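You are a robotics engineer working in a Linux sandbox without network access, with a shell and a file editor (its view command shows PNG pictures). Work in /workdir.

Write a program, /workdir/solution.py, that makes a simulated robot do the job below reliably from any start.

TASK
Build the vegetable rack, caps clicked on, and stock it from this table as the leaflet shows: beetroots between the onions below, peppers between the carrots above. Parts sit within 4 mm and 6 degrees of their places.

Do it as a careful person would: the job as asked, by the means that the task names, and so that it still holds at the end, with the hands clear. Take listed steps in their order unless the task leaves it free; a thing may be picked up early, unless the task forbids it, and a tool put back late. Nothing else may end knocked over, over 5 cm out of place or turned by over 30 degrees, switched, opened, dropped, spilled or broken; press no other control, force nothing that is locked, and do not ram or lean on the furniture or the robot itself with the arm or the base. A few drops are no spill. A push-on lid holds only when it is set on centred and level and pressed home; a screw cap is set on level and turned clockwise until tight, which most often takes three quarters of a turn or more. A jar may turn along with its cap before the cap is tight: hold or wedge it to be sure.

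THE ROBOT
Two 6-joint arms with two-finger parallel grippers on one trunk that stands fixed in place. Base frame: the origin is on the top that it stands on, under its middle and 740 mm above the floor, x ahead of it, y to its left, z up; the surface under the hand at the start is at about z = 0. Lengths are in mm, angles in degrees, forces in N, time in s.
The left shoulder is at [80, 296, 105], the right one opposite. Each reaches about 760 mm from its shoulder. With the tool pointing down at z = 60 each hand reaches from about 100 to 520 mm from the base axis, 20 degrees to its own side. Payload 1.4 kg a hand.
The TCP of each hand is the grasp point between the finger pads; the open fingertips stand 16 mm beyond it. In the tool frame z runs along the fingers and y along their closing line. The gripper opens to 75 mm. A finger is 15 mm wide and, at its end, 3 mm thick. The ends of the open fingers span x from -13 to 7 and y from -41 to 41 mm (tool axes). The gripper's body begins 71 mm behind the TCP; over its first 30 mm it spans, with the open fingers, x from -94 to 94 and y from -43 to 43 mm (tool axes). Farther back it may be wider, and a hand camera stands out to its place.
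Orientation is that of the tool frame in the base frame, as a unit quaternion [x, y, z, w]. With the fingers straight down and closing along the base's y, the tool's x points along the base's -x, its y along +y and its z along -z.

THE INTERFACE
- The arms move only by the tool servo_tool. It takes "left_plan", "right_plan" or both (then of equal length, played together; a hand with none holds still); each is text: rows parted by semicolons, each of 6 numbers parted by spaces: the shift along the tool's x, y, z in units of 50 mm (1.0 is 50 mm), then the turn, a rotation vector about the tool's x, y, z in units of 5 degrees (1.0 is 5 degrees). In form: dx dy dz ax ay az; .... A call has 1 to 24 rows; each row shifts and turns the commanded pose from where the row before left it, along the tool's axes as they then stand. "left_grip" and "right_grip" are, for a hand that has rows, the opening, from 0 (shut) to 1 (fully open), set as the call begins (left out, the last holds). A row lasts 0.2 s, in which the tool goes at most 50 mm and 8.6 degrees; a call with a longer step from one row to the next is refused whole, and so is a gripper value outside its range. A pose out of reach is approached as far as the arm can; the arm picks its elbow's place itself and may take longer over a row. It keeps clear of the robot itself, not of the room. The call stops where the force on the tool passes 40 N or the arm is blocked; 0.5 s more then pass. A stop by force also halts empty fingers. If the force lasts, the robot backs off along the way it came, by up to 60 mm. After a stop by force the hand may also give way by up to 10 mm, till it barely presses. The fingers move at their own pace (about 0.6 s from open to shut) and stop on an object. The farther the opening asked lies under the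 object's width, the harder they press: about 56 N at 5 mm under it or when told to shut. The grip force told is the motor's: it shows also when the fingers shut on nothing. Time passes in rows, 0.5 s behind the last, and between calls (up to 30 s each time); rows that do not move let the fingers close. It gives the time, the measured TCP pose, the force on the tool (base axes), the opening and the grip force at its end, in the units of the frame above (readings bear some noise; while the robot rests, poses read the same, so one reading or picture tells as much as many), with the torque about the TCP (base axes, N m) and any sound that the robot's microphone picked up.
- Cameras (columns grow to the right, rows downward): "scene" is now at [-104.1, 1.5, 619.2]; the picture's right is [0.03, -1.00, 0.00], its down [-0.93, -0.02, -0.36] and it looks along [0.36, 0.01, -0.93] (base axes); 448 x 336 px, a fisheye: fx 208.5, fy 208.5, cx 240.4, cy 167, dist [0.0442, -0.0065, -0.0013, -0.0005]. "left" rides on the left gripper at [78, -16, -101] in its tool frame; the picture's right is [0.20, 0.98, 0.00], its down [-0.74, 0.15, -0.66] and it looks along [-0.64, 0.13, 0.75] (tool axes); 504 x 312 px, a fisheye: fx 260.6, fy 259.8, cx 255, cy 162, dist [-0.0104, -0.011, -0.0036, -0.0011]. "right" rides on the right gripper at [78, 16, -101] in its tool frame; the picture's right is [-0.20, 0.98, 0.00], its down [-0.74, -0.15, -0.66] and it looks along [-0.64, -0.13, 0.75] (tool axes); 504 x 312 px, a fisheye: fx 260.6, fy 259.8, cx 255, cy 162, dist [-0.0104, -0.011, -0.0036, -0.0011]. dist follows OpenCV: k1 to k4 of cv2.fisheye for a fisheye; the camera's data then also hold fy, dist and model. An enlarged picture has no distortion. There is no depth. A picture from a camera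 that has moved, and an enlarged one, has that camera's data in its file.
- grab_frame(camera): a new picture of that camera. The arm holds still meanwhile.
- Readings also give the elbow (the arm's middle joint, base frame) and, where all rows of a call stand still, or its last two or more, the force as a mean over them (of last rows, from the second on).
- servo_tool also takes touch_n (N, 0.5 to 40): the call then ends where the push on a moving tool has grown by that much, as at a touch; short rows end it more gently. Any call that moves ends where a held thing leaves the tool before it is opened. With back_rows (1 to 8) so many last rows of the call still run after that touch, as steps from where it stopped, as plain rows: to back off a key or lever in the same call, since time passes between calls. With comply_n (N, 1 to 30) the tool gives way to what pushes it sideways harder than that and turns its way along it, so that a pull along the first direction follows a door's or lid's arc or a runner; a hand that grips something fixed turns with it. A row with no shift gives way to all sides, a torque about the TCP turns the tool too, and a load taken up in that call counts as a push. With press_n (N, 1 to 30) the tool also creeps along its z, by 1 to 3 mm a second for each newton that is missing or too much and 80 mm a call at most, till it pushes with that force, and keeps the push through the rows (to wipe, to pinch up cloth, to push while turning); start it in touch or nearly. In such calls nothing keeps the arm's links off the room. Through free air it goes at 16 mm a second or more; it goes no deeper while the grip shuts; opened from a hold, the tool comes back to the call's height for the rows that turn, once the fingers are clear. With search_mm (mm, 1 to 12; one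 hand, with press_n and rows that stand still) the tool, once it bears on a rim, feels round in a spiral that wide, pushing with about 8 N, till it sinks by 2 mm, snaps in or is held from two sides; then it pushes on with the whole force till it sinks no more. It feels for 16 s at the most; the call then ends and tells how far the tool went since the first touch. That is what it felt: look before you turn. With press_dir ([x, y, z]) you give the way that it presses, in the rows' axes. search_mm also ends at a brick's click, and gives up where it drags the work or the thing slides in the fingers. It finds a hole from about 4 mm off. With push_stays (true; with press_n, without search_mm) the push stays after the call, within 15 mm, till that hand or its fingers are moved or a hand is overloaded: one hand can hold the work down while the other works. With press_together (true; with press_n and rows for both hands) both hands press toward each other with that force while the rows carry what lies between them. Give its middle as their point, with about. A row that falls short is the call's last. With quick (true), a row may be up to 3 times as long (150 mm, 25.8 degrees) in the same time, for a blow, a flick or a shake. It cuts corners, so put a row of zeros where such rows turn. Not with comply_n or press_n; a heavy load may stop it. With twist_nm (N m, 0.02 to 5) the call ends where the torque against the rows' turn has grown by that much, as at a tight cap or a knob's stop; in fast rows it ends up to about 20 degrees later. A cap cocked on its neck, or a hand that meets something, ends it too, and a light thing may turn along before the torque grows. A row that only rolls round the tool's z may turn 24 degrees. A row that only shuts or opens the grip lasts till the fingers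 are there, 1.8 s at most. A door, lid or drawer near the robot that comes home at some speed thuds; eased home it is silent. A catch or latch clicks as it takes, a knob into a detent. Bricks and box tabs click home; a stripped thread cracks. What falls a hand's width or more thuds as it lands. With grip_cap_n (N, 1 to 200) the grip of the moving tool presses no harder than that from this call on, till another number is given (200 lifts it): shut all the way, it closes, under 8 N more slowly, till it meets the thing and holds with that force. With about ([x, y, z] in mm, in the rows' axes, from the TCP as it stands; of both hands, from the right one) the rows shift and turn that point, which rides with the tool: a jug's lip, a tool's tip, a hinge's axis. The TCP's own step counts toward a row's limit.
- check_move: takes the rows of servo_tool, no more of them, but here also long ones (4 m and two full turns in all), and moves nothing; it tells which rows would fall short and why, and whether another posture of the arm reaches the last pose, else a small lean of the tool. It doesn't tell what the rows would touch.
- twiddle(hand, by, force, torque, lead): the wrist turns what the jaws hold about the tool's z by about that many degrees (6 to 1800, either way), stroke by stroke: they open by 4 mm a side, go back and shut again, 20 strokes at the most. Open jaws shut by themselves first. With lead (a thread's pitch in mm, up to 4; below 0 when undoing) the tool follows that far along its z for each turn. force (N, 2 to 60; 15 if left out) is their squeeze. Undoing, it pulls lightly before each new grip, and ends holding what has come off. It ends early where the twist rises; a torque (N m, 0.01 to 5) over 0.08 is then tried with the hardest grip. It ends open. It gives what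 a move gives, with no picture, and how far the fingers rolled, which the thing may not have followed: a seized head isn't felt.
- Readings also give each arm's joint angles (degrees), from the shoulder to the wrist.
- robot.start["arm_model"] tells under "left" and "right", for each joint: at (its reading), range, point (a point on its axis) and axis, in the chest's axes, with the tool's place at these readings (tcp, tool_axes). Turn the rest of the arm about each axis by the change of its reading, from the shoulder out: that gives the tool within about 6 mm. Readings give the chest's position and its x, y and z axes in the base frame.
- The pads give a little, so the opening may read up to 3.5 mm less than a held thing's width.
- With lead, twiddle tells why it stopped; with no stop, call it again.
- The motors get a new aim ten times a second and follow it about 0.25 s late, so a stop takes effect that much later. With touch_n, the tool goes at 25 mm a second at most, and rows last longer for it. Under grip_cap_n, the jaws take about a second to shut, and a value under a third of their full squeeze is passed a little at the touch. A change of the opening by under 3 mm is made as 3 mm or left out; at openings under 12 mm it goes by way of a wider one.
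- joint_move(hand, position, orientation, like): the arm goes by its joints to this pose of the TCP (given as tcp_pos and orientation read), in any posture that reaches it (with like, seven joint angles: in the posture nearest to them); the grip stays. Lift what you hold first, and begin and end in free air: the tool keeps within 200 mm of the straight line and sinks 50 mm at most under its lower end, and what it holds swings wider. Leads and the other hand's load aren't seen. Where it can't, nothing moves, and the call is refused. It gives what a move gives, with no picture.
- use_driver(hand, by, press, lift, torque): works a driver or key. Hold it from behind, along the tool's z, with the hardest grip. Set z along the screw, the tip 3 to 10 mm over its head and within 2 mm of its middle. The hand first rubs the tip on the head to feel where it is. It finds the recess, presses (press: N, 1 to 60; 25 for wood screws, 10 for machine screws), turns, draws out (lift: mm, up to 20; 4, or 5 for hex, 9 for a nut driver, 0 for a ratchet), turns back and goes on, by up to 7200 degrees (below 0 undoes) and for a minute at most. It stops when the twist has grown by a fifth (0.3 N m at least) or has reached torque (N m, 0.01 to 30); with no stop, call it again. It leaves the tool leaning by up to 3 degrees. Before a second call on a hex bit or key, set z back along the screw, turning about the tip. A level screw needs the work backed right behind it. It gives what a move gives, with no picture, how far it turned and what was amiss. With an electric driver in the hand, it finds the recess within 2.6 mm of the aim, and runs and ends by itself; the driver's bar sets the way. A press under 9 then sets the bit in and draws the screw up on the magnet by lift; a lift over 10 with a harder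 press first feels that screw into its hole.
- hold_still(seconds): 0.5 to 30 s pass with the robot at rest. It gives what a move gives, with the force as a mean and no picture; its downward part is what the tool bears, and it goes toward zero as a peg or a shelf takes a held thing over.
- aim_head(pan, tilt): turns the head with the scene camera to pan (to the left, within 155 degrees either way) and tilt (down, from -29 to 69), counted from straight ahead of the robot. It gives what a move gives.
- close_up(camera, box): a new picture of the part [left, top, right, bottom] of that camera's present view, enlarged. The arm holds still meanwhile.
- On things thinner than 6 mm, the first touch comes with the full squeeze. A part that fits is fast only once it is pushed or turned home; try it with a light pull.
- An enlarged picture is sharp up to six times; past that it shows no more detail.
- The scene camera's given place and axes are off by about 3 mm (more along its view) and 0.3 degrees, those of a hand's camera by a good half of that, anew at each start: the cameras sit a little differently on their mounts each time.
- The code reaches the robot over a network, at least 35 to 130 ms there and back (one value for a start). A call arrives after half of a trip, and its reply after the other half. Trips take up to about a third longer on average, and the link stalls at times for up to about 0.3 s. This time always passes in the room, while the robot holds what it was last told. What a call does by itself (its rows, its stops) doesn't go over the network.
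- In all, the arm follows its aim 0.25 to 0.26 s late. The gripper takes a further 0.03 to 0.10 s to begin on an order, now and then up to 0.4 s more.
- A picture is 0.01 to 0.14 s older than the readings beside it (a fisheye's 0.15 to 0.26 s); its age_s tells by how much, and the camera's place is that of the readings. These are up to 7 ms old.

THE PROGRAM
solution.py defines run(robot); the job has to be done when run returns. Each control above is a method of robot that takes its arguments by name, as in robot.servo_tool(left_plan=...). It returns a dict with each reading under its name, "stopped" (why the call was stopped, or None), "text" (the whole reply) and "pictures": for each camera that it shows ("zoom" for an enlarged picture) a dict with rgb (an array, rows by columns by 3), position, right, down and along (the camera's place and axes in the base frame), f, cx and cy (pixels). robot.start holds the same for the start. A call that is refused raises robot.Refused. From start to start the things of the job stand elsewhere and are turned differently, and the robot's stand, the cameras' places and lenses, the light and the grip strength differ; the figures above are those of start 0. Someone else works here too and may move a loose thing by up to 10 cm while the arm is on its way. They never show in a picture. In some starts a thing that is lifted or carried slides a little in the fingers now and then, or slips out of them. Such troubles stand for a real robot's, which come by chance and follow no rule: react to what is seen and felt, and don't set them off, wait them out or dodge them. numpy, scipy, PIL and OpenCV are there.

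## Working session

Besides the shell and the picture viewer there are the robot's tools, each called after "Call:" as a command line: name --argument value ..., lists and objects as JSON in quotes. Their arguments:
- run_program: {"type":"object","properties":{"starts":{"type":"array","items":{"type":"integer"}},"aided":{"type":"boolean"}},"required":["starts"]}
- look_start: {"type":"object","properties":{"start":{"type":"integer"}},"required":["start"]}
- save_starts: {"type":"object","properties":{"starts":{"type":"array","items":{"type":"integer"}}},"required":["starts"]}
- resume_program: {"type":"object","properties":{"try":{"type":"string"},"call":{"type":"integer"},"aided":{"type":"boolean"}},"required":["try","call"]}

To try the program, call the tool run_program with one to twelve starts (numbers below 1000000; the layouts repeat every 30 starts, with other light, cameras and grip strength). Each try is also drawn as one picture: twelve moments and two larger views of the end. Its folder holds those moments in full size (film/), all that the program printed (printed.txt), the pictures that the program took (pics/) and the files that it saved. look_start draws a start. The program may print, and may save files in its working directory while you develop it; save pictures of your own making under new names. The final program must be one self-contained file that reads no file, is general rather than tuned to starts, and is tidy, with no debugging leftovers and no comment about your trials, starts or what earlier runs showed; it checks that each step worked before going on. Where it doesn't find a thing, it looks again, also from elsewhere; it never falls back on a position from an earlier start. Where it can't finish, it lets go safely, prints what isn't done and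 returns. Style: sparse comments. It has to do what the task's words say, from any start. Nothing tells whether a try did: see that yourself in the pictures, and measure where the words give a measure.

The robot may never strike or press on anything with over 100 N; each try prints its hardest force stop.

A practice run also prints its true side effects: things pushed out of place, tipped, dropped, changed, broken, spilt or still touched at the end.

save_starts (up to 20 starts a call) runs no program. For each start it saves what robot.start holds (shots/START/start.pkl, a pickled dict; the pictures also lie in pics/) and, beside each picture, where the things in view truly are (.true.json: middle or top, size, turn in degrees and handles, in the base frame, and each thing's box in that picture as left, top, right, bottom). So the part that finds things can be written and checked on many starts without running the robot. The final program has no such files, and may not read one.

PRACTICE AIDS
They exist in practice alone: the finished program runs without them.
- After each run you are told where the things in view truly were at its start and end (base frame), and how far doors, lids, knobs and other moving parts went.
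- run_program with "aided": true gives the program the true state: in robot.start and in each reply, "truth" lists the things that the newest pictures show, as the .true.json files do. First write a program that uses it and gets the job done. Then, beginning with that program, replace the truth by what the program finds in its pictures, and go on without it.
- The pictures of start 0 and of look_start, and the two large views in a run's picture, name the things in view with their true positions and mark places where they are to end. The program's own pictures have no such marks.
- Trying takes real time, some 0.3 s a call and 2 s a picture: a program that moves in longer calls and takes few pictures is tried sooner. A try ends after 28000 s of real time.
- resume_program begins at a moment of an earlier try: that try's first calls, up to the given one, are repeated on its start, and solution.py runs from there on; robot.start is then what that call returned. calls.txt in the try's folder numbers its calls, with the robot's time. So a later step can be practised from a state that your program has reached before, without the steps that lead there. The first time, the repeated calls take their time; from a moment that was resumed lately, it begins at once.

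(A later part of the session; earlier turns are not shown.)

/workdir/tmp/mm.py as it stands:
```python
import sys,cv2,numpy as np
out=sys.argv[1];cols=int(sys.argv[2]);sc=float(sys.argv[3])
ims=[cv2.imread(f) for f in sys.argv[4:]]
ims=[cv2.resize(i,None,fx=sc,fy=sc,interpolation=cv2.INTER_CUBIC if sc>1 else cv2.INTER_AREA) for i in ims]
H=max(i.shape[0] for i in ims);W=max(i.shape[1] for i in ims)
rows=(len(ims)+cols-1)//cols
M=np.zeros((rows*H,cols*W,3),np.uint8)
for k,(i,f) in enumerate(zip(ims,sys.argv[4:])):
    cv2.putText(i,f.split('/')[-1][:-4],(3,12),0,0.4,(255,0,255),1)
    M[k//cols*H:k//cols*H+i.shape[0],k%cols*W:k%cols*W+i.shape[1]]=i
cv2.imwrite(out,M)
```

View /workdir/runs/020_start0/film.png

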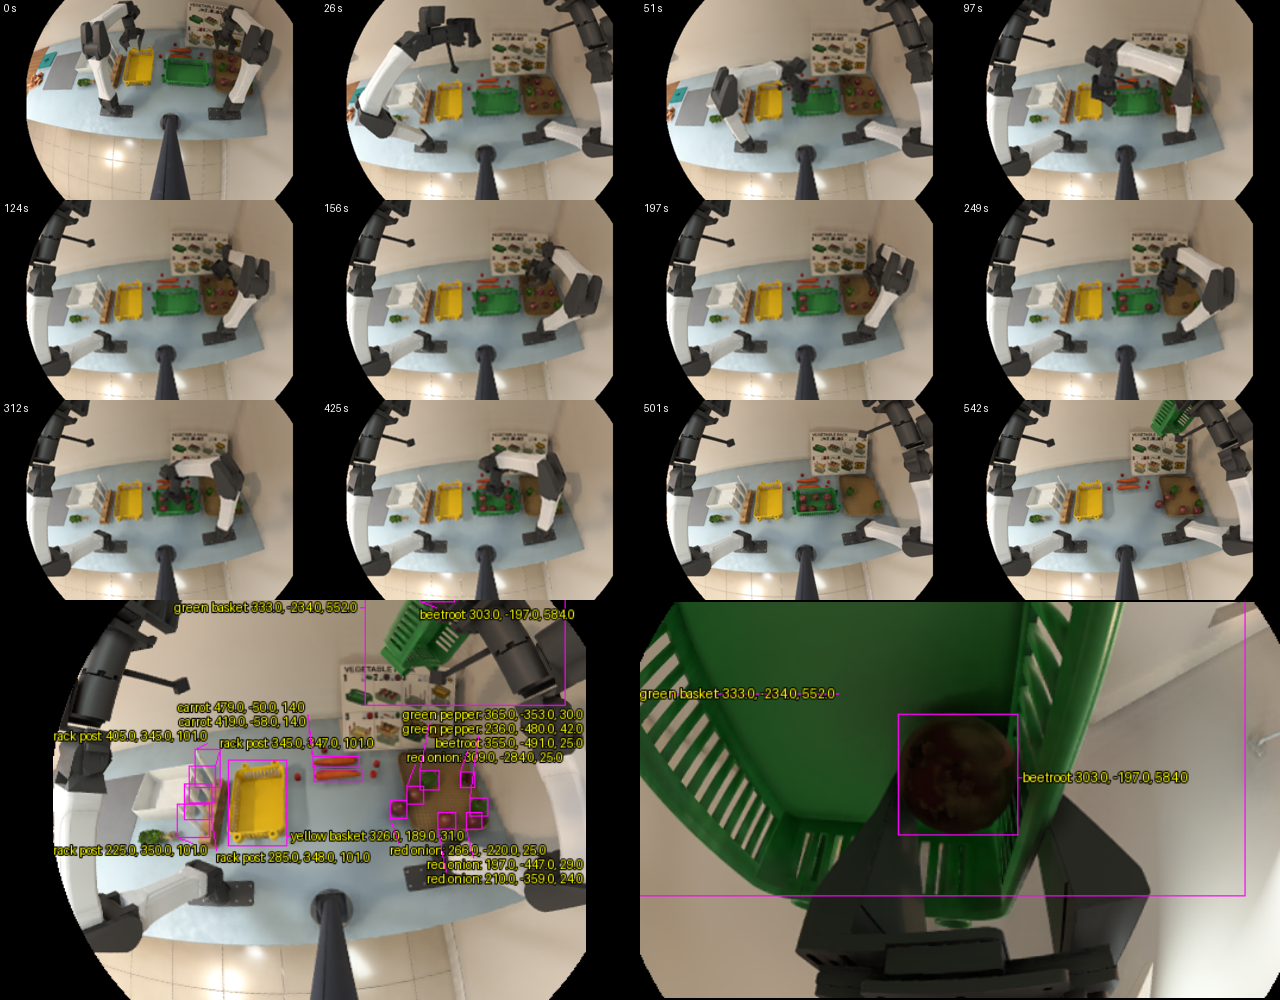

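```bash
cd /workdir && grep -n "" runs/020_start0/log.txt | sed -n '/\[169 /,/\[183 /p' | cut -c1-250; echo; grep "PLACED\|TAKE\|SETBACK\|gauge\|LOWER\|from" runs/020_start2/log.txt | cut -c1-230
```

```text
204:[169 290s]    slide z75 err [ 0.4  1.  -2.4  0.   0.2  0.1] F [ 2.9 -0.1 -2.3] open 44.1 part [ 0.4  1.  -2.4]
205:[169 290s] SNAP 169
206:[169 290s]    route right 2 0.3s
207:[175 305s]    fit green cam448 m0.77 (290.8 -85.9 0.1 h87.4 t0.0) moved [-0.  -0.1  0.   0.   0.  -0. ] sd [0.4 0.4 0.1 0.  0.  0.1]
208:[176 305s]    fit green cam504 m0.86 (291.3 -84.9 -0.1 h87.4 t0.2) moved [ 0.5  1.  -0.2  0.  -0.1  0.1] sd [0.2 0.2 0.2 0.1 0.1 0.1]
209:[176 305s]    fit green cam504 m0.88 (291.7 -84.9 0.2 h87.6 t0.5) moved [ 0.4  0.   0.3 -0.3 -0.3  0.2] sd [0.3 0.2 0.2 0.2 0.2 0.2]
210:[176 305s]    learn right 11 miss [ 0.2 -2.3 -1.3  0.3  0.4 -0.2] tcp moved [-0.  -0.2 -0.1] left [ 0.2 -2.  -1.1  0.3  0.4 -0.2]
211:[177 305s]    fit beetroot cam504 m0.50 (320.5 -85.1 84.5 h146.8 t0.5) moved [-5.6  3.6  7.1  0.5  0.8 -0. ] sd [1.6 1.2 1.7 1.6 2.1 1. ]
212:[178 309s]    slide z32 err [-0.   0.5 -0.4 -0.1  0.   0.3] F [-0.2  0.2  0.8] open 44.1 part [-0.   0.4 -0.4]
213:[178 309s]    settle err [-0.   0.5 -0.4 -0.1  0.   0.3] F [-0.2  0.2  0.8] part [-0.   0.4 -0.4]
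214:[179 310s]    slide z21 err [-0.4  1.6  6.7  0.1 -0.1  0. ] F [2.  1.5 7.2] open 44.1 part [-0.4  1.6  6.7]
215:[181 312s]    fingers 54.6 -> 54.2 0.1
216:[182 315s]    slide z92 err [-0.6  0.5 -2.4 -0.1  0.2 -0.1] F [ 0.1  0.4 -2.1] open 54.2
217:[183 315s]    fit beetroot cam504 m0.88 (332.4 -92.5 31.8 h146.8 t0.6) moved [ 8.  -6.6 -0.1 -0.  -0.  -0. ] sd [1.4 1.5 0.4 0.3 0.3 0. ]

[73 123s] TAKE right onion (256.9 -667.8 29.0 h0.0 t0.0) -> (294.3 -416.3 28.0 h-46.9 t0.0) slot cost 1.0 2.8 pitch 50 50 [-63  11 121   9  88  -3] [-19 -25 151  18 107  22]
[94 156s] PLACED onion (293.1 -414.2 26.5 h-46.4 t1.2) local [ 2.2  1.1 -1.5] misfit 0.73 TRUE ([285.0, -407.0, 29.0], array([-8.1,  7.2,  2.5]), 93.0, 16)
[94 156s] TAKE right onion (264.8 -749.6 29.0 h0.0 t0.0) -> (226.5 -420.1 28.0 h33.1 t0.0) slot cost 1.2 3.1 pitch 75 75 [-61  37  78  51  90 -91] [-20 -20 143  45  99 -54]
[116 193s] PLACED onion (226.1 -419.6 30.5 h32.7 t0.9) local [0.6 0.3 2.5] misfit 0.64 TRUE ([222.0, -417.0, 29.0], array([-4.1,  2.6, -1.5]), 121.0, 16)
[116 193s] TAKE right onion (344.7 -664.4 29.0 h0.0 t0.0) -> (286.3 -270.6 28.0 h-116.9 t0.0) slot cost 0.2 1.1 pitch 80 80 [ -44   39   75   64  100 -104] [-11 -14 140  52  81 106]
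[136 229s] PLACED onion (283.6 -272.7 27.7 h-116.8 t0.5) local LOOSE misfit -1.00 TRUE ([279.0, -270.0, 29.0], array([-4.6,  2.7,  1.3]), 22.0, 16)
[136 229s] TAKE right onion (283.6 -272.7 27.7 h-116.8 t0.5) -> (218.5 -274.3 28.0 h-46.8 t0.0) slot cost 3.7 4.3 pitch 80 80 [-12 -14 140  52  81 105] [ -8  -7 136  61  84  38]
[138 231s] TAKE right onion (283.9 -273.1 28.0 h-0.0 t0.0) -> (218.5 -274.3 28.0 h-46.8 t0.0) slot cost 4.1 4.6 pitch 80 80 [-12 -15 141  52  81 109] [ -8  -7 136  61  84  38]
[157 259s] PLACED onion (218.0 -275.3 28.3 h-47.0 t0.8) local [-1.   0.6  0.3] misfit 0.29 TRUE ([213.0, -272.0, 29.0], array([-5. ,  3.3,  0.7]), 95.0, 16)
[157 259s] TAKE right onion (145.1 -611.0 29.0 h0.0 t0.0) -> (286.4 -270.6 28.0 h-36.8 t0.0) slot cost 2.5 5.5 pitch 65 65 [-83  19 103  57  66 -50] [  1 -25 147  34  91  40]
[177 292s] PLACED onion (288.3 -270.1 29.1 h-36.5 t0.4) local [ 0.4 -1.9  1. ] misfit 0.55 TRUE ([284.0, -271.0, 29.0], array([-4.3, -0.9, -0.1]), -87.0, 16)
[177 292s] TAKE right beetroot (340.3 -581.6 27.0 h0.0 t0.0) -> (290.4 -343.5 26.0 h3.1 t0.0) slot cost 0.2 0.3 pitch 70 70 [-46  21 102  38  92   4] [-13 -15 139  37  85 -15]
[197 325s] PLACED beetroot (289.4 -343.5 26.7 h2.3 t1.0) local [0.  1.  0.6] misfit 0.30 TRUE ([286.0, -341.0, 27.0], array([-3.4,  2.5,  0.3]), -150.0, 0)
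[197 325s] TAKE right beetroot (155.2 -687.2 27.0 h0.0 t0.0) -> (222.5 -347.2 26.1 h3.1 t0.0) slot cost 0.0 0.1 pitch 90 90 [ -71   28   90   62   91 -101] [-13 -10 136  55  90 -16]
[219 360s] PLACED beetroot (223.8 -348.0 27.4 h3.5 t0.8) local [-1.  -1.2  1.3] misfit 0.52 TRUE ([219.0, -345.0, 27.0], array([-4.8,  3. , -0.4]), -68.0, 0)
[236 368s] TAKE right onion (289.4 -409.3 28.0 h0.0 t0.0) -> (294.4 -416.3 28.1 h43.1 t0.0) slot cost 3.5 6.6 pitch 65 65 [-28 -17 141  38  74 -79] [-28 -16 141  35  76 -71]
[254 400s] PLACED onion (292.4 -418.3 26.5 h43.9 t0.5) local [-1.8  2.1 -1.6] misfit 0.80 TRUE ([287.0, -416.0, 29.0], array([-5.4,  2.3,  2.5]), 87.0, 16)
[254 400s] TAKE right carrot (417.2 -352.6 13.5 h84.4 t86.0) -> (280.0 -690.0 17.5 h180.0 t86.0) SPOT cost 0.1 11.4 pitch 82 82 [ -9  22 101  57  98  87] [-61  41  70  66  84 -61]
[271 437s] PLACED carrot (280.5 -690.1 17.5 h-179.8 t86.0) local LOOSE misfit -1.00 TRUE ([279.0, -689.0, 18.0], array([-1.5,  1.1,  0.5]), -1.0, 9)
[271 437s] TAKE right carrot (488.5 -348.1 13.5 h-98.1 t86.0) -> (460.0 -390.0 13.5 h-90.0 t86.0) SPOT cost 0.1 11.0 pitch 90 90 [ -4  38  78  65  90 -86] [ -10   32   88   62   90 -100]
[289 467s] PLACED carrot (459.2 -388.9 13.5 h-90.2 t86.0) local LOOSE misfit -1.00 TRUE ([457.0, -384.0, 14.0], array([-2.2,  4.9,  0.5]), 89.0, 9)
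[289 467s] TAKE right post (250.3 74.6 6.0 h176.2 t0.0) -> (213.4 -474.4 12.1 h-86.9 t0.0) slot cost 0.3 1.1 pitch 50 50 [ 63   5 104  32  87  -2] [-35 -29 127  55 121  44]
[304 497s]    gauge (221.6 -471.1 79.5 h-86.1 t1.3) TRUE ([215.0, -469.0, 173.0], array([-4.4,  1.8, -1.4]), 114.0, 1) (array([-5.5,  2.3, -0.1]),)
[309 502s]    gauge (213.4 -474.8 67.5 h-87.0 t0.4) TRUE ([209.0, -473.0, 161.0], array([-4.7,  2.3, -1.5]), 113.0, 1) (array([-5.5,  2.3, -0.1]),)
[309 502s]    from [-0.  -0.4 55.3  0.3  0.1 -0.1]
[313 512s] LOWERED True [ 0.7 -0.4  7.7 -0.1  0.1  0.1]
[317 516s] SETBACK the post doesn't sit right
[336 525s] SETBACK no way to move a onion
[351 525s] SETBACK no way to move a onion
[366 525s] SETBACK no way to move a onion
[381 525s] SETBACK no way to move a onion
[396 525s] SETBACK no way to move a onion
```

```bash
cd /workdir && grep "PLACED\|TAKE\|SETBACK\|gauge\|LOWER\|from\|HUNT" runs/020_start18/log.txt | cut -c1-230; echo;  grep "PLACED\|TAKE\|SETBACK\|gauge\|LOWER\|from\|HUNT\|STOP" runs/020_start23/log.txt | cut -c1-230
```

```text
[69 108s] HUNT
[106 218s] TAKE left onion (227.0 -171.5 29.0 h0.0 t0.0) -> (190.4 144.1 28.1 h-112.7 t0.0) slot cost 1.1 1.7 pitch 80 80 [  79   47   62   68   98 -111] [ 66   1 128  58  96 -46]
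[135 264s] PLACED onion (188.2 143.7 27.6 h-113.9 t1.3) local [ 0.3  2.2 -0.5] misfit 0.56 TRUE ([188.0, 141.0, 29.0], array([-0.2, -2.7,  1.4]), -16.0, 16)
[135 264s] TAKE right onion (326.6 -249.2 29.0 h0.0 t0.0) -> (125.4 124.0 28.1 h-12.7 t0.0) slot cost 1.2 3.0 pitch 75 75 [  0  -8 136  38  87  80] [75 23 99 42 89 88]
[158 312s] PLACED onion (127.3 123.1 29.1 h-13.0 t0.3) local [-1.4 -1.5  1. ] misfit 0.56 TRUE ([124.0, 122.0, 29.0], array([-3.3, -1.1, -0.1]), 136.0, 16)
[158 312s] TAKE right onion (419.1 -260.3 29.0 h0.0 t0.0) -> (168.8 -15.4 28.1 h67.2 t0.0) slot cost 0.0 0.8 pitch 90 90 [-1 22 99 59 90 89] [ 69  19 103  58  89   1]
[182 353s] PLACED onion (166.7 -15.3 26.6 h66.6 t0.6) local [ 0.6  1.9 -1.5] misfit 0.62 TRUE ([166.0, -19.0, 29.0], array([-0.7, -3.7,  2.4]), -15.0, 16)
[182 353s] TAKE right onion (322.2 -333.4 29.0 h0.0 t0.0) -> (233.6 4.8 28.1 h147.2 t0.0) slot cost 0.0 3.9 pitch 90 90 [ -1   9 116  55  90 -41] [ 67  21 101  58  89 -80]
[203 388s] PLACED onion (235.3 4.5 27.5 h146.5 t1.7) local [-0.8 -1.4 -0.7] misfit 0.44 TRUE ([231.0, 3.0, 29.0], array([-4.3, -1.5,  1.5]), -145.0, 16)
[203 388s] TAKE right beetroot (428.3 -173.5 27.0 h0.0 t0.0) -> (212.0 74.5 26.2 h167.3 t0.0) slot cost 0.0 0.3 pitch 80 80 [ 20  28  90  56  82 -49] [ 69  31  85  65  79 -98]
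[225 426s] PLACED beetroot (213.3 73.2 27.5 h168.2 t1.4) local [-1.5 -0.9  1.3] misfit 0.56 TRUE ([212.0, 72.0, 27.0], array([-1.3, -1.2, -0.5]), -114.0, 0)
[225 426s] TAKE right beetroot (228.5 -252.7 27.0 h0.0 t0.0) -> (147.0 54.3 26.1 h17.3 t0.0) slot cost 0.0 0.1 pitch 90 90 [ 18  -8 134  54  90 -12] [71 28 91 61 89 53]
[247 464s] PLACED beetroot (145.1 53.7 28.4 h16.7 t1.0) local [0.  2.  2.2] misfit 0.75 TRUE ([144.0, 52.0, 27.0], array([-1.1, -1.7, -1.4]), -66.0, 0)
[256 473s] SETBACK the holder part is not to be seen
[263 473s] SETBACK the holder part is not to be seen
[270 473s] SETBACK the holder part is not to be seen
[277 473s] SETBACK the holder part is not to be seen
[284 473s] SETBACK the holder part is not to be seen
[291 473s] SETBACK the holder part is not to be seen

[67 104s] TAKE right onion (400.4 -370.8 29.0 h0.0 t0.0) -> (277.3 36.6 28.1 h46.5 t0.0) slot cost 1.0 2.7 pitch 50 50 [-16 -10 141  11  80 -12] [ 64   6 126  10 102  14]
[89 146s] PLACED onion (280.0 39.1 26.6 h46.2 t0.2) local LOOSE misfit -1.00 TRUE ([281.0, 37.0, 29.0], array([ 1. , -2.1,  2.4]), -113.0, 16)
[89 146s] TAKE right onion (318.2 -466.1 29.0 h0.0 t0.0) -> (277.1 36.6 28.1 h46.5 t0.0) slot cost 1.2 4.7 pitch 50 50 [-29 -20 147  14 104  16] [ 64   6 126  10 102  14]
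[115 193s] SETBACK the onion is not where it was
[126 200s] TAKE left onion (257.4 10.0 28.0 h0.0 t0.0) -> (278.9 40.9 28.1 h-142.4 t0.0) slot cost 0.3 3.7 pitch 80 80 [  66   16  110   52   99 -104] [ 60  21 104  57  99 -82]
[151 244s] SETBACK the onion is not where it was
[162 255s] TAKE left onion (223.5 20.0 28.0 h0.0 t0.0) -> (279.3 41.5 28.1 h-132.3 t0.0) slot cost 0.0 1.6 pitch 90 90 [ 65  19 104  58  89 -65] [ 55  21 102  58  89 -77]
[186 296s] PLACED onion (267.1 35.6 23.7 h-132.0 t0.7) local [-12.5  -4.2  -4.4] misfit 3.47 TRUE ([271.0, 35.0, 29.0], array([ 3.9, -0.6,  5.3]), 21.0, 69)
[186 296s] TAKE right onion (308.7 -378.8 29.0 h0.0 t0.0) -> (288.1 -26.0 28.1 h127.7 t0.0) slot cost 1.2 3.0 pitch 75 75 [-29   8 117  69  90  91] [ 64  11 115  41  97 -65]
[211 355s] PLACED onion (292.4 -2.3 27.8 h127.5 t0.4) local [ 0.1  1.1 -0.3] misfit 0.28 TRUE ([296.0, -3.0, 29.0], array([ 3.6, -0.7,  1.2]), -32.0, 16)
[211 355s] TAKE right onion (197.2 -324.9 29.0 h0.0 t0.0) -> (135.1 30.3 28.1 h-27.1 t0.0) slot cost 0.2 1.0 pitch 90 90 [-21 -26 144  62  90  29] [ 75  15 108  57  90 102]
[234 398s] PLACED onion (135.6 29.7 24.7 h-27.1 t0.7) local LOOSE misfit -1.00 TRUE ([138.0, 29.0, 29.0], array([ 2.4, -0.7,  4.3]), -57.0, 16)
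[234 398s] TAKE right onion (135.6 29.7 24.7 h-27.1 t0.7) -> (135.0 30.4 28.1 h-27.0 t0.0) slot cost 5.6 6.4 pitch 89 90 [ 74  16 108  57  89 101] [ 75  15 108  57  90 102]
[236 400s] TAKE right onion (135.5 30.8 27.9 h-0.0 t0.0) -> (135.0 30.4 28.1 h-27.0 t0.0) slot cost 6.3 7.1 pitch 90 90 [ 75  15 108  57  90 105] [ 75  15 108  57  90 102]
[259 431s] PLACED onion (133.0 30.8 26.7 h-28.0 t0.8) local [-1.6  0.7 -1.4] misfit 0.56 TRUE ([137.0, 29.0, 29.0], array([ 4. , -1.8,  2.3]), -53.0, 16)
[259 431s] SETBACK no way to move a onion
[275 442s] TAKE left onion (269.4 39.9 28.0 h0.0 t0.0) -> (277.3 63.2 28.2 h-107.1 t0.0) slot cost 2.4 5.8 pitch 75 75 [ 60  18 106  48 102 -31] [ 57  11 116  42  99 -51]
[300 482s] SETBACK the onion is not where it was
[316 491s] TAKE left onion (269.4 53.9 28.0 h0.0 t0.0) -> (294.0 14.5 28.2 h-82.9 t0.0) slot cost 2.0 9.3 pitch 72 72 [ 56   8 119  37  96 -36] [ 56  19 105  41  98 -29]
[339 530s] STOPPED stopped in row 1 (left hand): the force on the tool passed its limit at 40 N (the readings are from after the stop); the commanded pose is now the measured one
[339 530s] SETBACK stopped in row 1 (left hand): the force on the tool passed its limit at 40 N (the readings are from after the stop); the commanded pose is now the measured one
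[356 541s] TAKE left onion (275.4 43.9 28.0 h0.0 t0.0) -> (274.4 79.5 28.2 h-102.9 t0.0) slot cost 2.9 8.5 pitch 72 72 [ 56  15 111  42 101 -16] [ 51   2 125  35  91 -53]
[380 583s] PLACED onion (272.7 70.4 27.4 h-102.4 t1.6) local [-4.1 -8.2 -0.8] misfit 2.31 TRUE ([274.0, 70.0, 24.0], array([ 1.3, -0.4, -3.4]), -135.0, 136)
[380 583s] SETBACK no way to move a onion
```

View /workdir/runs/020_start18/film.png

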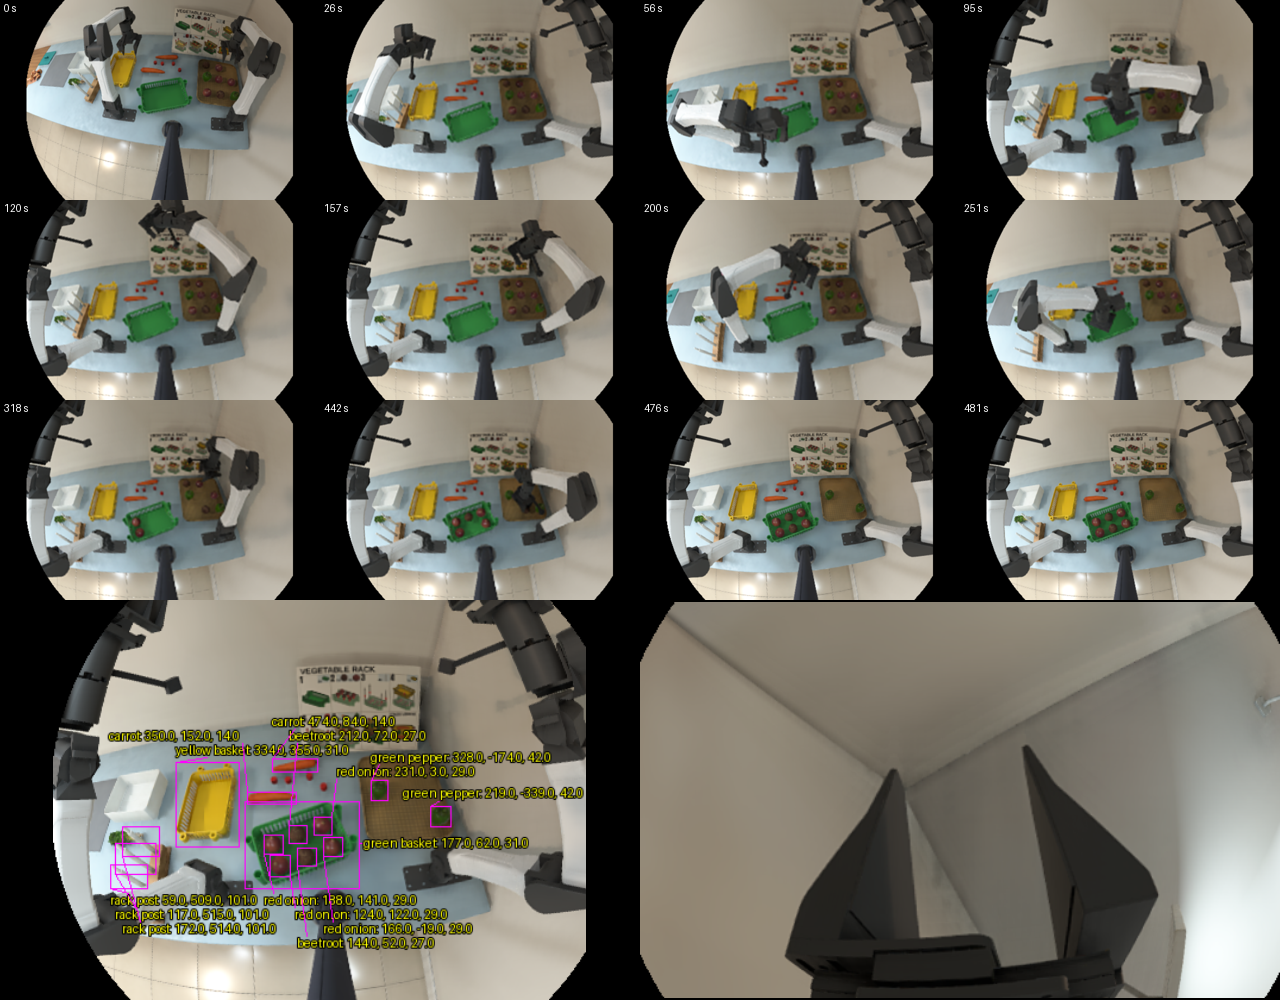

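```bash
cd /workdir && grep -v "   route" runs/020_start18/log.txt | cut -c1-200 | sed -n 1,100p; ls runs/020_start18 | head -80; ls runs/020_start18/pics | wc -l
```

```text
[1 3s]    slide z250 err [-1.5 -0.5 -0.9  0.2  0.2 -0.2] F [2.9 0.  3.7] open 75.0
[4 12s]    slide z256 err [-1.6 -0.1 -1.8 -0.3  0.6  0.1] F [ 2.9 -1.5  2.5] open 75.0
[7 19s] SNAP 7
[7 19s] RECOVER
[9 19s]    fit green cam448 m0.87 (180.6 64.9 -1.2 h107.3 t0.3) moved [ 0.5 -1.  -1.2  0.2 -0.2  0. ] sd [0.5 0.4 0.8 0.2 0.3 0.1]
[10 19s]    fit yellow cam448 m0.96 (338.6 358.8 -1.2 h179.9 t0.2) moved [ 2.6  2.8 -1.2  0.  -0.2 -0.1] sd [0.7 0.8 1.  0.3 0.2 0.1]
[11 19s]    fit holder cam448 m0.46 (260.3 507.5 -0.0 h171.0 t0.0) moved [-1.8  1.  -0.   0.   0.   0.3] sd [0.5 0.6 0.1 0.  0.  0.1]
[12 19s]    fit green cam448 m0.82 (179.6 64.4 0.0 h107.3 t0.0) moved [-0.1 -0.2  0.   0.  -0.  -0. ] sd [0.4 0.4 0.1 0.  0.  0.1]
[13 19s]    fit yellow cam448 m0.96 (337.7 358.3 -0.0 h180.0 t0.0) moved [-0.1 -0.1 -0.   0.  -0.   0.1] sd [0.5 0.5 0.1 0.  0.  0.1]
[14 19s]    fit holder cam448 m0.57 (266.2 506.3 -0.0 h171.0 t0.0) moved [ 6.  -1.1  0.  -0.  -0.  -0. ] sd [0.6 0.6 0.1 0.  0.  0.1]
[19 19s]    green (179.6 64.4 0.0 h107.3 t0.0) 1.00 
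[19 19s]    holder (266.2 506.3 -0.0 h171.0 t0.0) 1.00 
[19 19s]    yellow (337.7 358.3 -0.0 h180.0 t0.0) 1.00 
[19 19s]    onion (326.6 -249.2 29.0 h0.0 t0.0) 0.96 
[19 19s]    onion (416.3 -259.2 29.0 h0.0 t0.0) 0.95 
[19 19s]    onion (227.0 -171.5 29.0 h0.0 t0.0) 0.94 
[19 19s]    onion (318.7 -332.9 29.0 h0.0 t0.0) 0.94 
[19 19s]    carrot (475.2 84.9 13.5 h-86.9 t86.0) 0.94 
[19 19s]    beetroot (428.3 -173.5 27.0 h0.0 t0.0) 0.92 
[19 19s]    beetroot (225.0 -249.2 27.0 h0.0 t0.0) 0.92 
[19 19s]    carrot (354.3 155.1 13.5 h90.3 t86.0) 0.90 
[19 19s]    cap (379.5 -8.0 0.0 h0.0 t0.0) 0.90 
[19 19s]    cap (425.6 34.1 0.0 h0.0 t0.0) 0.89 
[19 19s]    pepper (326.6 -169.5 42.0 h0.0 t0.0) 0.88 
[19 19s]    cap (419.6 104.4 0.0 h0.0 t0.0) 0.85 
[19 19s]    cap (423.6 152.5 0.0 h0.0 t0.0) 0.84 
[19 19s]    pepper (219.0 -332.9 42.0 h0.0 t0.0) 0.84 
[19 19s]    post (177.3 520.4 6.0 h171.0 t0.0) 0.54 
[19 19s]    tray (329.6 -258.0 0.0 h177.0 t0.0) 1.00 
[19 19s]    room [array([840.,   0.,   0.]), array([   0. , -512.9,    0. ]), array([ 622.3, -150. ,  119.9])] missing {'post': 3}
[19 19s] SNAP 19
[22 31s]    fit yellow cam448 m0.91 (337.8 358.3 -0.0 h-179.9 t0.0) moved [ 0.1 -0.  -0.   0.  -0.   0.1] sd [0.5 0.5 0.1 0.  0.  0.1]
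[23 31s]    fit yellow cam504 m0.98 (333.2 356.6 -5.8 h-177.3 t0.1) moved [-4.7 -1.7 -5.7  0.  -0.   2.7] sd [0.2 0.2 0.3 0.4 0.2 0.1]
[23 31s]    fit yellow cam504 m0.97 (333.2 356.6 -5.8 h-177.3 t0.1) moved [-0. -0. -0.  0. -0.  0.] sd [0.2 0.2 0.3 0.4 0.2 0.1]
[23 31s]    learn left 1 miss [ 6.6  6.   5.9 -0.   0.1 -2.7] tcp moved [5.  2.6 5.6] left [ 0.1  0.2  0.  -0.1  0.  -0. ]
[26 36s]    fit green cam448 m0.74 (179.6 64.3 0.0 h107.3 t0.0) moved [-0.  -0.1 -0.   0.  -0.   0. ] sd [0.4 0.4 0.1 0.  0.  0.1]
[27 36s]    fit green cam504 m0.94 (173.5 56.9 5.6 h107.3 t1.6) moved [-6.  -7.4  5.6 -1.5  0.6 -0.1] sd [0.4 0.2 0.4 0.2 0.3 0.2]
[27 36s]    fit green cam504 m0.94 (173.3 57.0 6.1 h107.1 t2.1) moved [-0.3  0.   0.5 -0.2  0.8 -0.2] sd [0.4 0.2 0.5 0.2 0.4 0.2]
[27 36s]    learn left 2 miss [ 1.1  0.7 -6.8  1.7 -1.3  0.2] tcp moved [ 4.1  3.4 -5.4] left [-1.8 -0.7 -1.9  0.2 -0.6  0.1]
[30 44s]    fit yellow cam448 m0.92 (337.6 358.3 -0.0 h180.0 t0.0) moved [-0.2 -0.  -0.   0.   0.  -0.1] sd [0.4 0.4 0.1 0.  0.  0.1]
[31 44s]    fit yellow cam504 m0.90 (337.4 359.5 -0.1 h-180.0 t0.3) moved [-0.2  1.2 -0.1 -0.1 -0.2  0. ] sd [0.3 0.4 0.5 0.2 0.2 0.1]
[31 44s]    fit yellow cam504 m0.90 (337.6 359.6 -0.7 h179.9 t0.5) moved [ 0.2  0.2 -0.6 -0.1 -0.3 -0.1] sd [0.4 0.6 0.9 0.3 0.4 0.2]
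[31 44s]    learn left 3 miss [ 2.5 -2.6  1.   0.2  0.5  0.1] tcp moved [ 0.8 -0.6  0.1] left [ 1.2 -0.8  0.9  0.1  0.3  0.1]
[33 48s]    fit yellow cam448 m0.92 (337.8 358.3 -0.1 h-179.9 t0.0) moved [ 0.2  0.1 -0.   0.  -0.   0.1] sd [0.5 0.5 0.1 0.  0.  0.1]
[34 48s]    fit yellow cam504 m0.96 (335.8 358.1 0.1 h179.9 t0.3) moved [-2.1 -0.2  0.1  0.2  0.3 -0.1] sd [0.2 0.2 0.2 0.2 0.2 0.1]
[34 48s]    fit yellow cam504 m0.96 (335.8 358.2 0.1 h-180.0 t0.5) moved [0.  0.1 0.  0.1 0.2 0.1] sd [0.2 0.2 0.2 0.2 0.3 0.2]
[34 48s]    learn left 4 miss [ 0.5  1.   0.5 -0.3 -0.5  0. ] tcp moved [ 0.7  0.6 -0.4] left [-0.3  0.4  0.3 -0.1 -0.3  0. ]
[38 56s]    fit green cam448 m0.85 (179.6 64.3 0.0 h107.3 t0.0) moved [ 0.1 -0.   0.   0.  -0.  -0. ] sd [0.4 0.4 0.1 0.  0.  0.1]
[39 56s]    fit green cam504 m0.83 (179.2 64.1 0.5 h107.2 t0.4) moved [-0.4 -0.3  0.5 -0.3  0.3 -0.1] sd [0.4 0.2 0.4 0.1 0.2 0.1]
[39 56s]    fit green cam504 m0.82 (178.8 64.0 0.8 h107.2 t0.7) moved [-0.3 -0.   0.3 -0.1  0.3  0. ] sd [0.5 0.2 0.4 0.2 0.2 0.1]
[39 56s]    learn left 5 miss [-1.2 -1.3 -2.3  0.4 -0.5  0.1] tcp moved [-0.2 -0.5 -0.9] left [-0.3 -0.3 -1.1  0.1 -0.2  0. ]
[42 64s]    fit green cam448 m0.69 (179.6 64.4 0.0 h107.3 t0.0) moved [-0.   0.1  0.   0.  -0.  -0. ] sd [0.4 0.4 0.1 0.  0.  0.1]
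[43 64s]    fit green cam504 m0.89 (179.5 64.0 -0.7 h107.5 t0.1) moved [-0.1 -0.4 -0.7 -0.  -0.1  0.2] sd [0.2 0.2 0.3 0.1 0.2 0.1]
[43 64s]    fit green cam504 m0.90 (179.4 64.0 -0.9 h107.6 t0.1) moved [-0.1  0.  -0.3 -0.1  0.   0.1] sd [0.2 0.2 0.3 0.2 0.3 0.1]
[43 64s]    learn left 6 miss [ 0.8 -0.1  1.2  0.1  0.  -0.3] tcp moved [ 0.5  0.1 -0.2] left [ 0.1 -0.5  0.8  0.1 -0.  -0.2]
[49 83s]    fit green cam448 m0.70 (179.7 64.5 0.1 h107.3 t0.0) moved [ 0.  0.  0.  0. -0.  0.] sd [0.4 0.4 0.1 0.  0.  0.1]
[50 83s]    fit green cam504 m0.97 (176.2 55.6 -3.8 h107.4 t1.3) moved [-3.4 -8.8 -3.8 -1.   0.9  0.1] sd [0.3 0.3 0.4 0.3 0.2 0.1]
[50 83s]    fit green cam504 m0.95 (176.2 55.6 -3.8 h107.3 t1.3) moved [-0.  -0.  -0.1 -0.   0.  -0. ] sd [0.3 0.3 0.4 0.3 0.2 0.2]
[50 83s]    learn right 1 miss [-0.5  4.5  0.2  1.  -0.9 -0.1] tcp moved [1.  5.8 2.3] left [-0.1  0.1  0.  -0.  -0.  -0. ]
[52 88s]    fit yellow cam448 m0.99 (337.7 358.2 -0.1 h180.0 t0.0) moved [-0.2 -0.1 -0.   0.  -0.  -0.1] sd [0.5 0.5 0.1 0.  0.  0.1]
[53 88s]    fit yellow cam504 m0.81 (340.0 356.7 -2.3 h179.5 t0.2) moved [ 2.3 -1.5 -2.2 -0.   0.3 -0.5] sd [0.3 0.5 0.3 0.2 0.1 0.2]
[53 88s]    fit yellow cam504 m0.82 (339.8 356.7 -2.3 h179.3 t0.2) moved [-0.2 -0.1  0.   0.  -0.  -0.2] sd [0.3 0.5 0.4 0.2 0.2 0.2]
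[53 88s]    learn right 2 miss [ 0.5  1.7  2.3 -0.  -0.2  0.7] tcp moved [-0.4  0.3  1.9] left [ 0.1  0.8  0.3 -0.  -0.   0.3]
[56 93s]    fit green cam448 m0.65 (179.5 64.4 0.0 h107.2 t0.0) moved [-0.1 -0.1 -0.  -0.  -0.  -0.1] sd [0.4 0.4 0.1 0.  0.  0.1]
[57 93s]    fit green cam504 m0.96 (181.0 67.7 2.5 h107.5 t0.5) moved [ 1.5  3.3  2.5  0.5 -0.2  0.3] sd [0.2 0.2 0.3 0.2 0.2 0.1]
[57 93s]    fit green cam504 m0.96 (181.0 67.7 2.6 h107.5 t0.5) moved [-0.  -0.   0.1 -0.   0.1  0. ] sd [0.2 0.3 0.4 0.3 0.3 0.1]
[57 93s]    learn right 3 miss [-1.8 -1.4 -1.6 -0.4  0.1 -0.3] tcp moved [-0.1 -2.4 -0.6] left [-0.5 -0.3 -0.4 -0.1 -0.  -0.1]
[60 98s]    fit green cam448 m0.82 (179.6 64.4 0.1 h107.2 t0.0) moved [ 0.1  0.1  0.   0.  -0.   0. ] sd [0.4 0.4 0.1 0.  0.  0.1]
[61 98s]    fit green cam504 m0.92 (180.3 64.3 -0.0 h107.1 t0.1) moved [ 0.7 -0.1 -0.1  0.1 -0.1 -0.2] sd [0.2 0.4 0.3 0.1 0.2 0.1]
[61 98s]    fit green cam504 m0.94 (180.3 64.2 -0.0 h107.0 t0.2) moved [ 0.  -0.1 -0.   0.1 -0.  -0. ] sd [0.2 0.5 0.3 0.1 0.2 0.1]
[61 98s]    learn right 4 miss [ 0.5  0.9  0.6 -0.2  0.1  0.2] tcp moved [0.4 0.1 0.3] left [ 0.1  0.5  0.1 -0.   0.   0.1]
[64 104s]    fit yellow cam448 m0.97 (337.5 358.2 -0.0 h-180.0 t0.0) moved [-0.2 -0.1  0.   0.  -0.   0. ] sd [0.5 0.5 0.1 0.  0.  0.1]
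[65 104s]    fit yellow cam504 m0.79 (336.8 357.6 -0.8 h180.0 t0.1) moved [-0.7 -0.6 -0.8 -0.1  0.1 -0. ] sd [0.5 0.5 0.4 0.2 0.2 0.1]
[65 104s]    fit yellow cam504 m0.76 (336.4 357.6 -0.5 h179.8 t0.4) moved [-0.4  0.1  0.4 -0.2  0.2 -0.2] sd [0.7 1.2 0.8 0.5 0.4 0.5]
[65 104s]    learn right 5 miss [ 1.1 -1.1 -1.7  0.3 -0.3  0.2] tcp moved [0.3 0.  0.3] left [ 0.7 -1.2 -1.7  0.3 -0.2  0.2]
[68 108s]    fit green cam448 m0.70 (179.6 64.3 0.1 h107.3 t0.0) moved [-0.  -0.1  0.   0.  -0.   0. ] sd [0.4 0.4 0.1 0.  0.  0.1]
[69 108s]    fit green cam504 m0.90 (179.6 62.9 -0.2 h107.2 t0.2) moved [ 0.  -1.5 -0.3 -0.1  0.1 -0. ] sd [0.2 0.2 0.2 0.2 0.1 0.1]
[69 108s]    fit green cam504 m0.88 (179.5 62.7 -0.2 h107.4 t0.3) moved [-0.1 -0.1  0.   0.2  0.2  0.2] sd [0.2 0.2 0.2 0.3 0.2 0.2]
[69 108s]    learn right 6 miss [-1.1  2.2 -0.4 -0.1 -0.3 -0.2] tcp moved [ 0.3  0.6 -0. ] left [-0.7  1.4 -0.3 -0.1 -0.2 -0.1]
[69 108s] HUNT
[106 218s]    green (179.6 64.3 0.1 h107.3 t0.0) 1.00 
[106 218s]    holder (266.2 506.3 -0.0 h171.0 t0.0) 1.00 
[106 218s]    yellow (337.5 358.2 -0.0 h-180.0 t0.0) 1.00 
[106 218s]    onion (326.6 -249.2 29.0 h0.0 t0.0) 0.96 
[106 218s]    onion (416.3 -259.2 29.0 h0.0 t0.0) 0.95 
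[106 218s]    onion (227.0 -171.5 29.0 h0.0 t0.0) 0.94 
[106 218s]    onion (318.7 -332.9 29.0 h0.0 t0.0) 0.94 
[106 218s]    carrot (475.2 84.9 13.5 h-86.9 t86.0) 0.94 
[106 218s]    beetroot (428.3 -173.5 27.0 h0.0 t0.0) 0.92 
[106 218s]    beetroot (225.0 -249.2 27.0 h0.0 t0.0) 0.92 
[106 218s]    carrot (354.3 155.1 13.5 h90.3 t86.0) 0.90 
[106 218s]    cap (379.5 -8.0 0.0 h0.0 t0.0) 0.90 
[106 218s]    cap (425.6 34.1 0.0 h0.0 t0.0) 0.89 
[106 218s]    pepper (326.6 -169.5 42.0 h0.0 t0.0) 0.88 
[106 218s]    cap (419.6 104.4 0.0 h0.0 t0.0) 0.85 
[106 218s]    cap (423.6 152.5 0.0 h0.0 t0.0) 0.84 
[106 218s]    pepper (219.0 -332.9 42.0 h0.0 t0.0) 0.84 
[106 218s]    post (177.3 520.4 6.0 h171.0 t0.0) 0.54 
[106 218s]    tray (329.6 -258.0 0.0 h177.0 t0.0) 1.00 
[106 218s]    room [array([840.,   0.,   0.]), array([   0. , -512.9,    0. ]), array([ 622.3, -150. ,  119.9])] missing {'post': 3}
cal.pkl
calls.txt
f009_green.jpg
f010_yellow.jpg
f011_holder.jpg
f012_green.jpg
f013_yellow.jpg
f014_holder.jpg
f022_yellow.jpg
f023_yellow.jpg
f026_green.jpg
f027_green.jpg
f030_yellow.jpg
f031_yellow.jpg
f033_yellow.jpg
f034_yellow.jpg
f038_green.jpg
f039_green.jpg
f042_green.jpg
f043_green.jpg
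f049_green.jpg
f050_green.jpg
f052_yellow.jpg
f053_yellow.jpg
f056_green.jpg
f057_green.jpg
f060_green.jpg
f061_green.jpg
f064_yellow.jpg
f065_yellow.jpg
f068_green.jpg
f069_green.jpg
f109_onion.jpg
f122_green.jpg
f123_green.jpg
f124_onion.jpg
f135_onion.jpg
f141_onion.jpg
f150_green.jpg
f151_green.jpg
f152_onion.jpg
f158_onion.jpg
f161_onion.jpg
f171_green.jpg
f172_green.jpg
f173_onion.jpg
f182_onion.jpg
f185_onion.jpg
f193_green.jpg
f194_green.jpg
f195_onion.jpg
f203_onion.jpg
f206_beetroot.jpg
f215_green.jpg
f216_green.jpg
f217_beetroot.jpg
f225_beetroot.jpg
f228_beetroot.jpg
f237_green.jpg
f238_green.jpg
f239_beetroot.jpg
f247_beetroot.jpg
f251_green.jpg
f252_yellow.jpg
f253_holder.jpg
f254_holder.jpg
f255_holder.jpg
f256_holder.jpg
f258_green.jpg
f259_yellow.jpg
f260_holder.jpg
f261_holder.jpg
f262_holder.jpg
f263_holder.jpg
f265_green.jpg
f266_yellow.jpg
f267_holder.jpg
f268_holder.jpg
f269_holder.jpg
f270_holder.jpg
242
```

```bash
cd /workdir && ls runs/020_start18/film runs/020_start18/pics | head -120 | tr '\n' ' '; python3 tmp/mm.py tmp/m.png 3 1 runs/020_start18/f011_holder.jpg runs/020_start18/f014_holder.jpg runs/020_start18/f253_holder.jpg runs/020_start18/f254_holder.jpg runs/020_start18/f255_holder.jpg runs/020_start18/f256_holder.jpg; grep "^\[10[0-9] \|^\[1[12][0-9] " runs/020_start18/log.txt | grep -v "  fit" | cut -c1-200 | tail -22
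```

```text
runs/020_start18/film: 00_0s.png 01_26s.png 02_56s.png 03_95s.png 04_120s.png 05_157s.png 06_200s.png 07_251s.png 08_318s.png 09_442s.png 10_476s.png 11_481s.png  runs/020_start18/pics: 000_left.json 000_left.png 000_right.json 000_right.png 000_scene.json 000_scene.png 010_scene.json 010_scene.png 011_zoom.json 011_zoom.png 012_zoom.json 012_zoom.png 013_zoom.json 013_zoom.png 014_zoom.json 014_zoom.png 015_zoom.json 015_zoom.png 016_zoom.json 016_zoom.png 017_zoom.json 017_zoom.png 018_zoom.json 018_zoom.png 019_zoom.json 019_zoom.png 020_zoom.json 020_zoom.png 021_zoom.json 021_zoom.png 025_zoom.json 025_zoom.png 026_left.json 026_left.png 030_zoom.json 030_zoom.png 031_left.json 031_left.png 035_zoom.json 035_zoom.png 036_left.json 036_left.png 039_zoom.json 039_zoom.png 040_left.json 040_left.png 045_zoom.json 045_zoom.png 046_left.json 046_left.png 050_zoom.json 050_zoom.png 051_left.json 051_left.png 060_zoom.json 060_zoom.png 061_right.json 061_right.png 064_zoom.json 064_zoom.png 065_right.json 065_right.png 068_zoom.json 068_zoom.png 069_right.json 069_right.png 073_zoom.json 073_zoom.png 074_right.json 074_right.png 078_zoom.json 078_zoom.png 079_right.json 079_right.png 083_zoom.json 083_zoom.png 084_right.json 084_right.png 088_right.json 088_right.png 095_left.json 095_left.png 099_left.json 099_left.png 107_right.json 107_right.png 114_left.json 114_left.png 117_left.json 117_left.png 120_left.json 120_left.png 123_left.json 123_left.png 128_left.json 128_left.png 132_left.json 132_left.png 136_left.json 136_left.png 150_zoom.json 150_zoom.png 151_left.json 151_left.png 152_left.json [106 218s]    carrot (354.3 155.1 13.5 h90.3 t86.0) 0.90 
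[106 218s]    cap (379.5 -8.0 0.0 h0.0 t0.0) 0.90 
[106 218s]    cap (425.6 34.1 0.0 h0.0 t0.0) 0.89 
[106 218s]    pepper (326.6 -169.5 42.0 h0.0 t0.0) 0.88 
[106 218s]    cap (419.6 104.4 0.0 h0.0 t0.0) 0.85 
[106 218s]    cap (423.6 152.5 0.0 h0.0 t0.0) 0.84 
[106 218s]    pepper (219.0 -332.9 42.0 h0.0 t0.0) 0.84 
[106 218s]    post (177.3 520.4 6.0 h171.0 t0.0) 0.54 
[106 218s]    tray (329.6 -258.0 0.0 h177.0 t0.0) 1.00 
[106 218s]    room [array([840.,   0.,   0.]), array([   0. , -512.9,    0. ]), array([ 622.3, -150. ,  119.9])] missing {'post': 3}
[106 218s] TAKE left onion (227.0 -171.5 29.0 h0.0 t0.0) -> (190.4 144.1 28.1 h-112.7 t0.0) slot cost 1.1 1.7 pitch 80 80 [  79   47   62   68   98 -111] [ 66   1 128  58  96 -46]
[106 218s]    route left 2 0.0s
[109 228s]    recheck onion (228.4 -171.7 29.0 h-0.0 t0.0) ([227.0, -174.0, 29.0], array([-1.4, -2.3, -0. ]), -92.0, 16)
[110 230s]    slide z57 err [-5.  -0.3  7.1 -0.7  0.2 -0.4] F [-0.4 -0.7  1.5] open 75.0
[111 232s]    slide z35 err [-4.9  0.1  5.6 -0.2  0.3 -0.3] F [-0.2  0.9  0.8] open 75.0
[116 238s]    settle err [-0.2  2.1 -2.   0.3  0.1  0. ] F [-2.1  4.9 -1.7]
[118 240s]    fingers 0 -> 49.8 19.9
[119 243s]    slide z78 err [-0.1 -0.5  0.2 -0.1 -0.  -0.2] F [-1.7  5.9 -2.6] open 49.8 part [-0.1 -0.5  0.2]
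[119 243s] SNAP 119
[119 243s]    route left 2 0.0s
[123 248s]    learn left 7 miss [-0.3 -0.7  0.4  0.1  0.  -0.2] tcp moved [-0.1 -0.1  0. ] left [-0.3 -0.5  0.3  0.1 -0.  -0.2]
[125 251s]    slide z45 err [-1.5  0.5  2.3  0.1  0.1 -0.4] F [0.5 0.1 0.5] open 49.8 part [-1.5  0.5  2.3]
```

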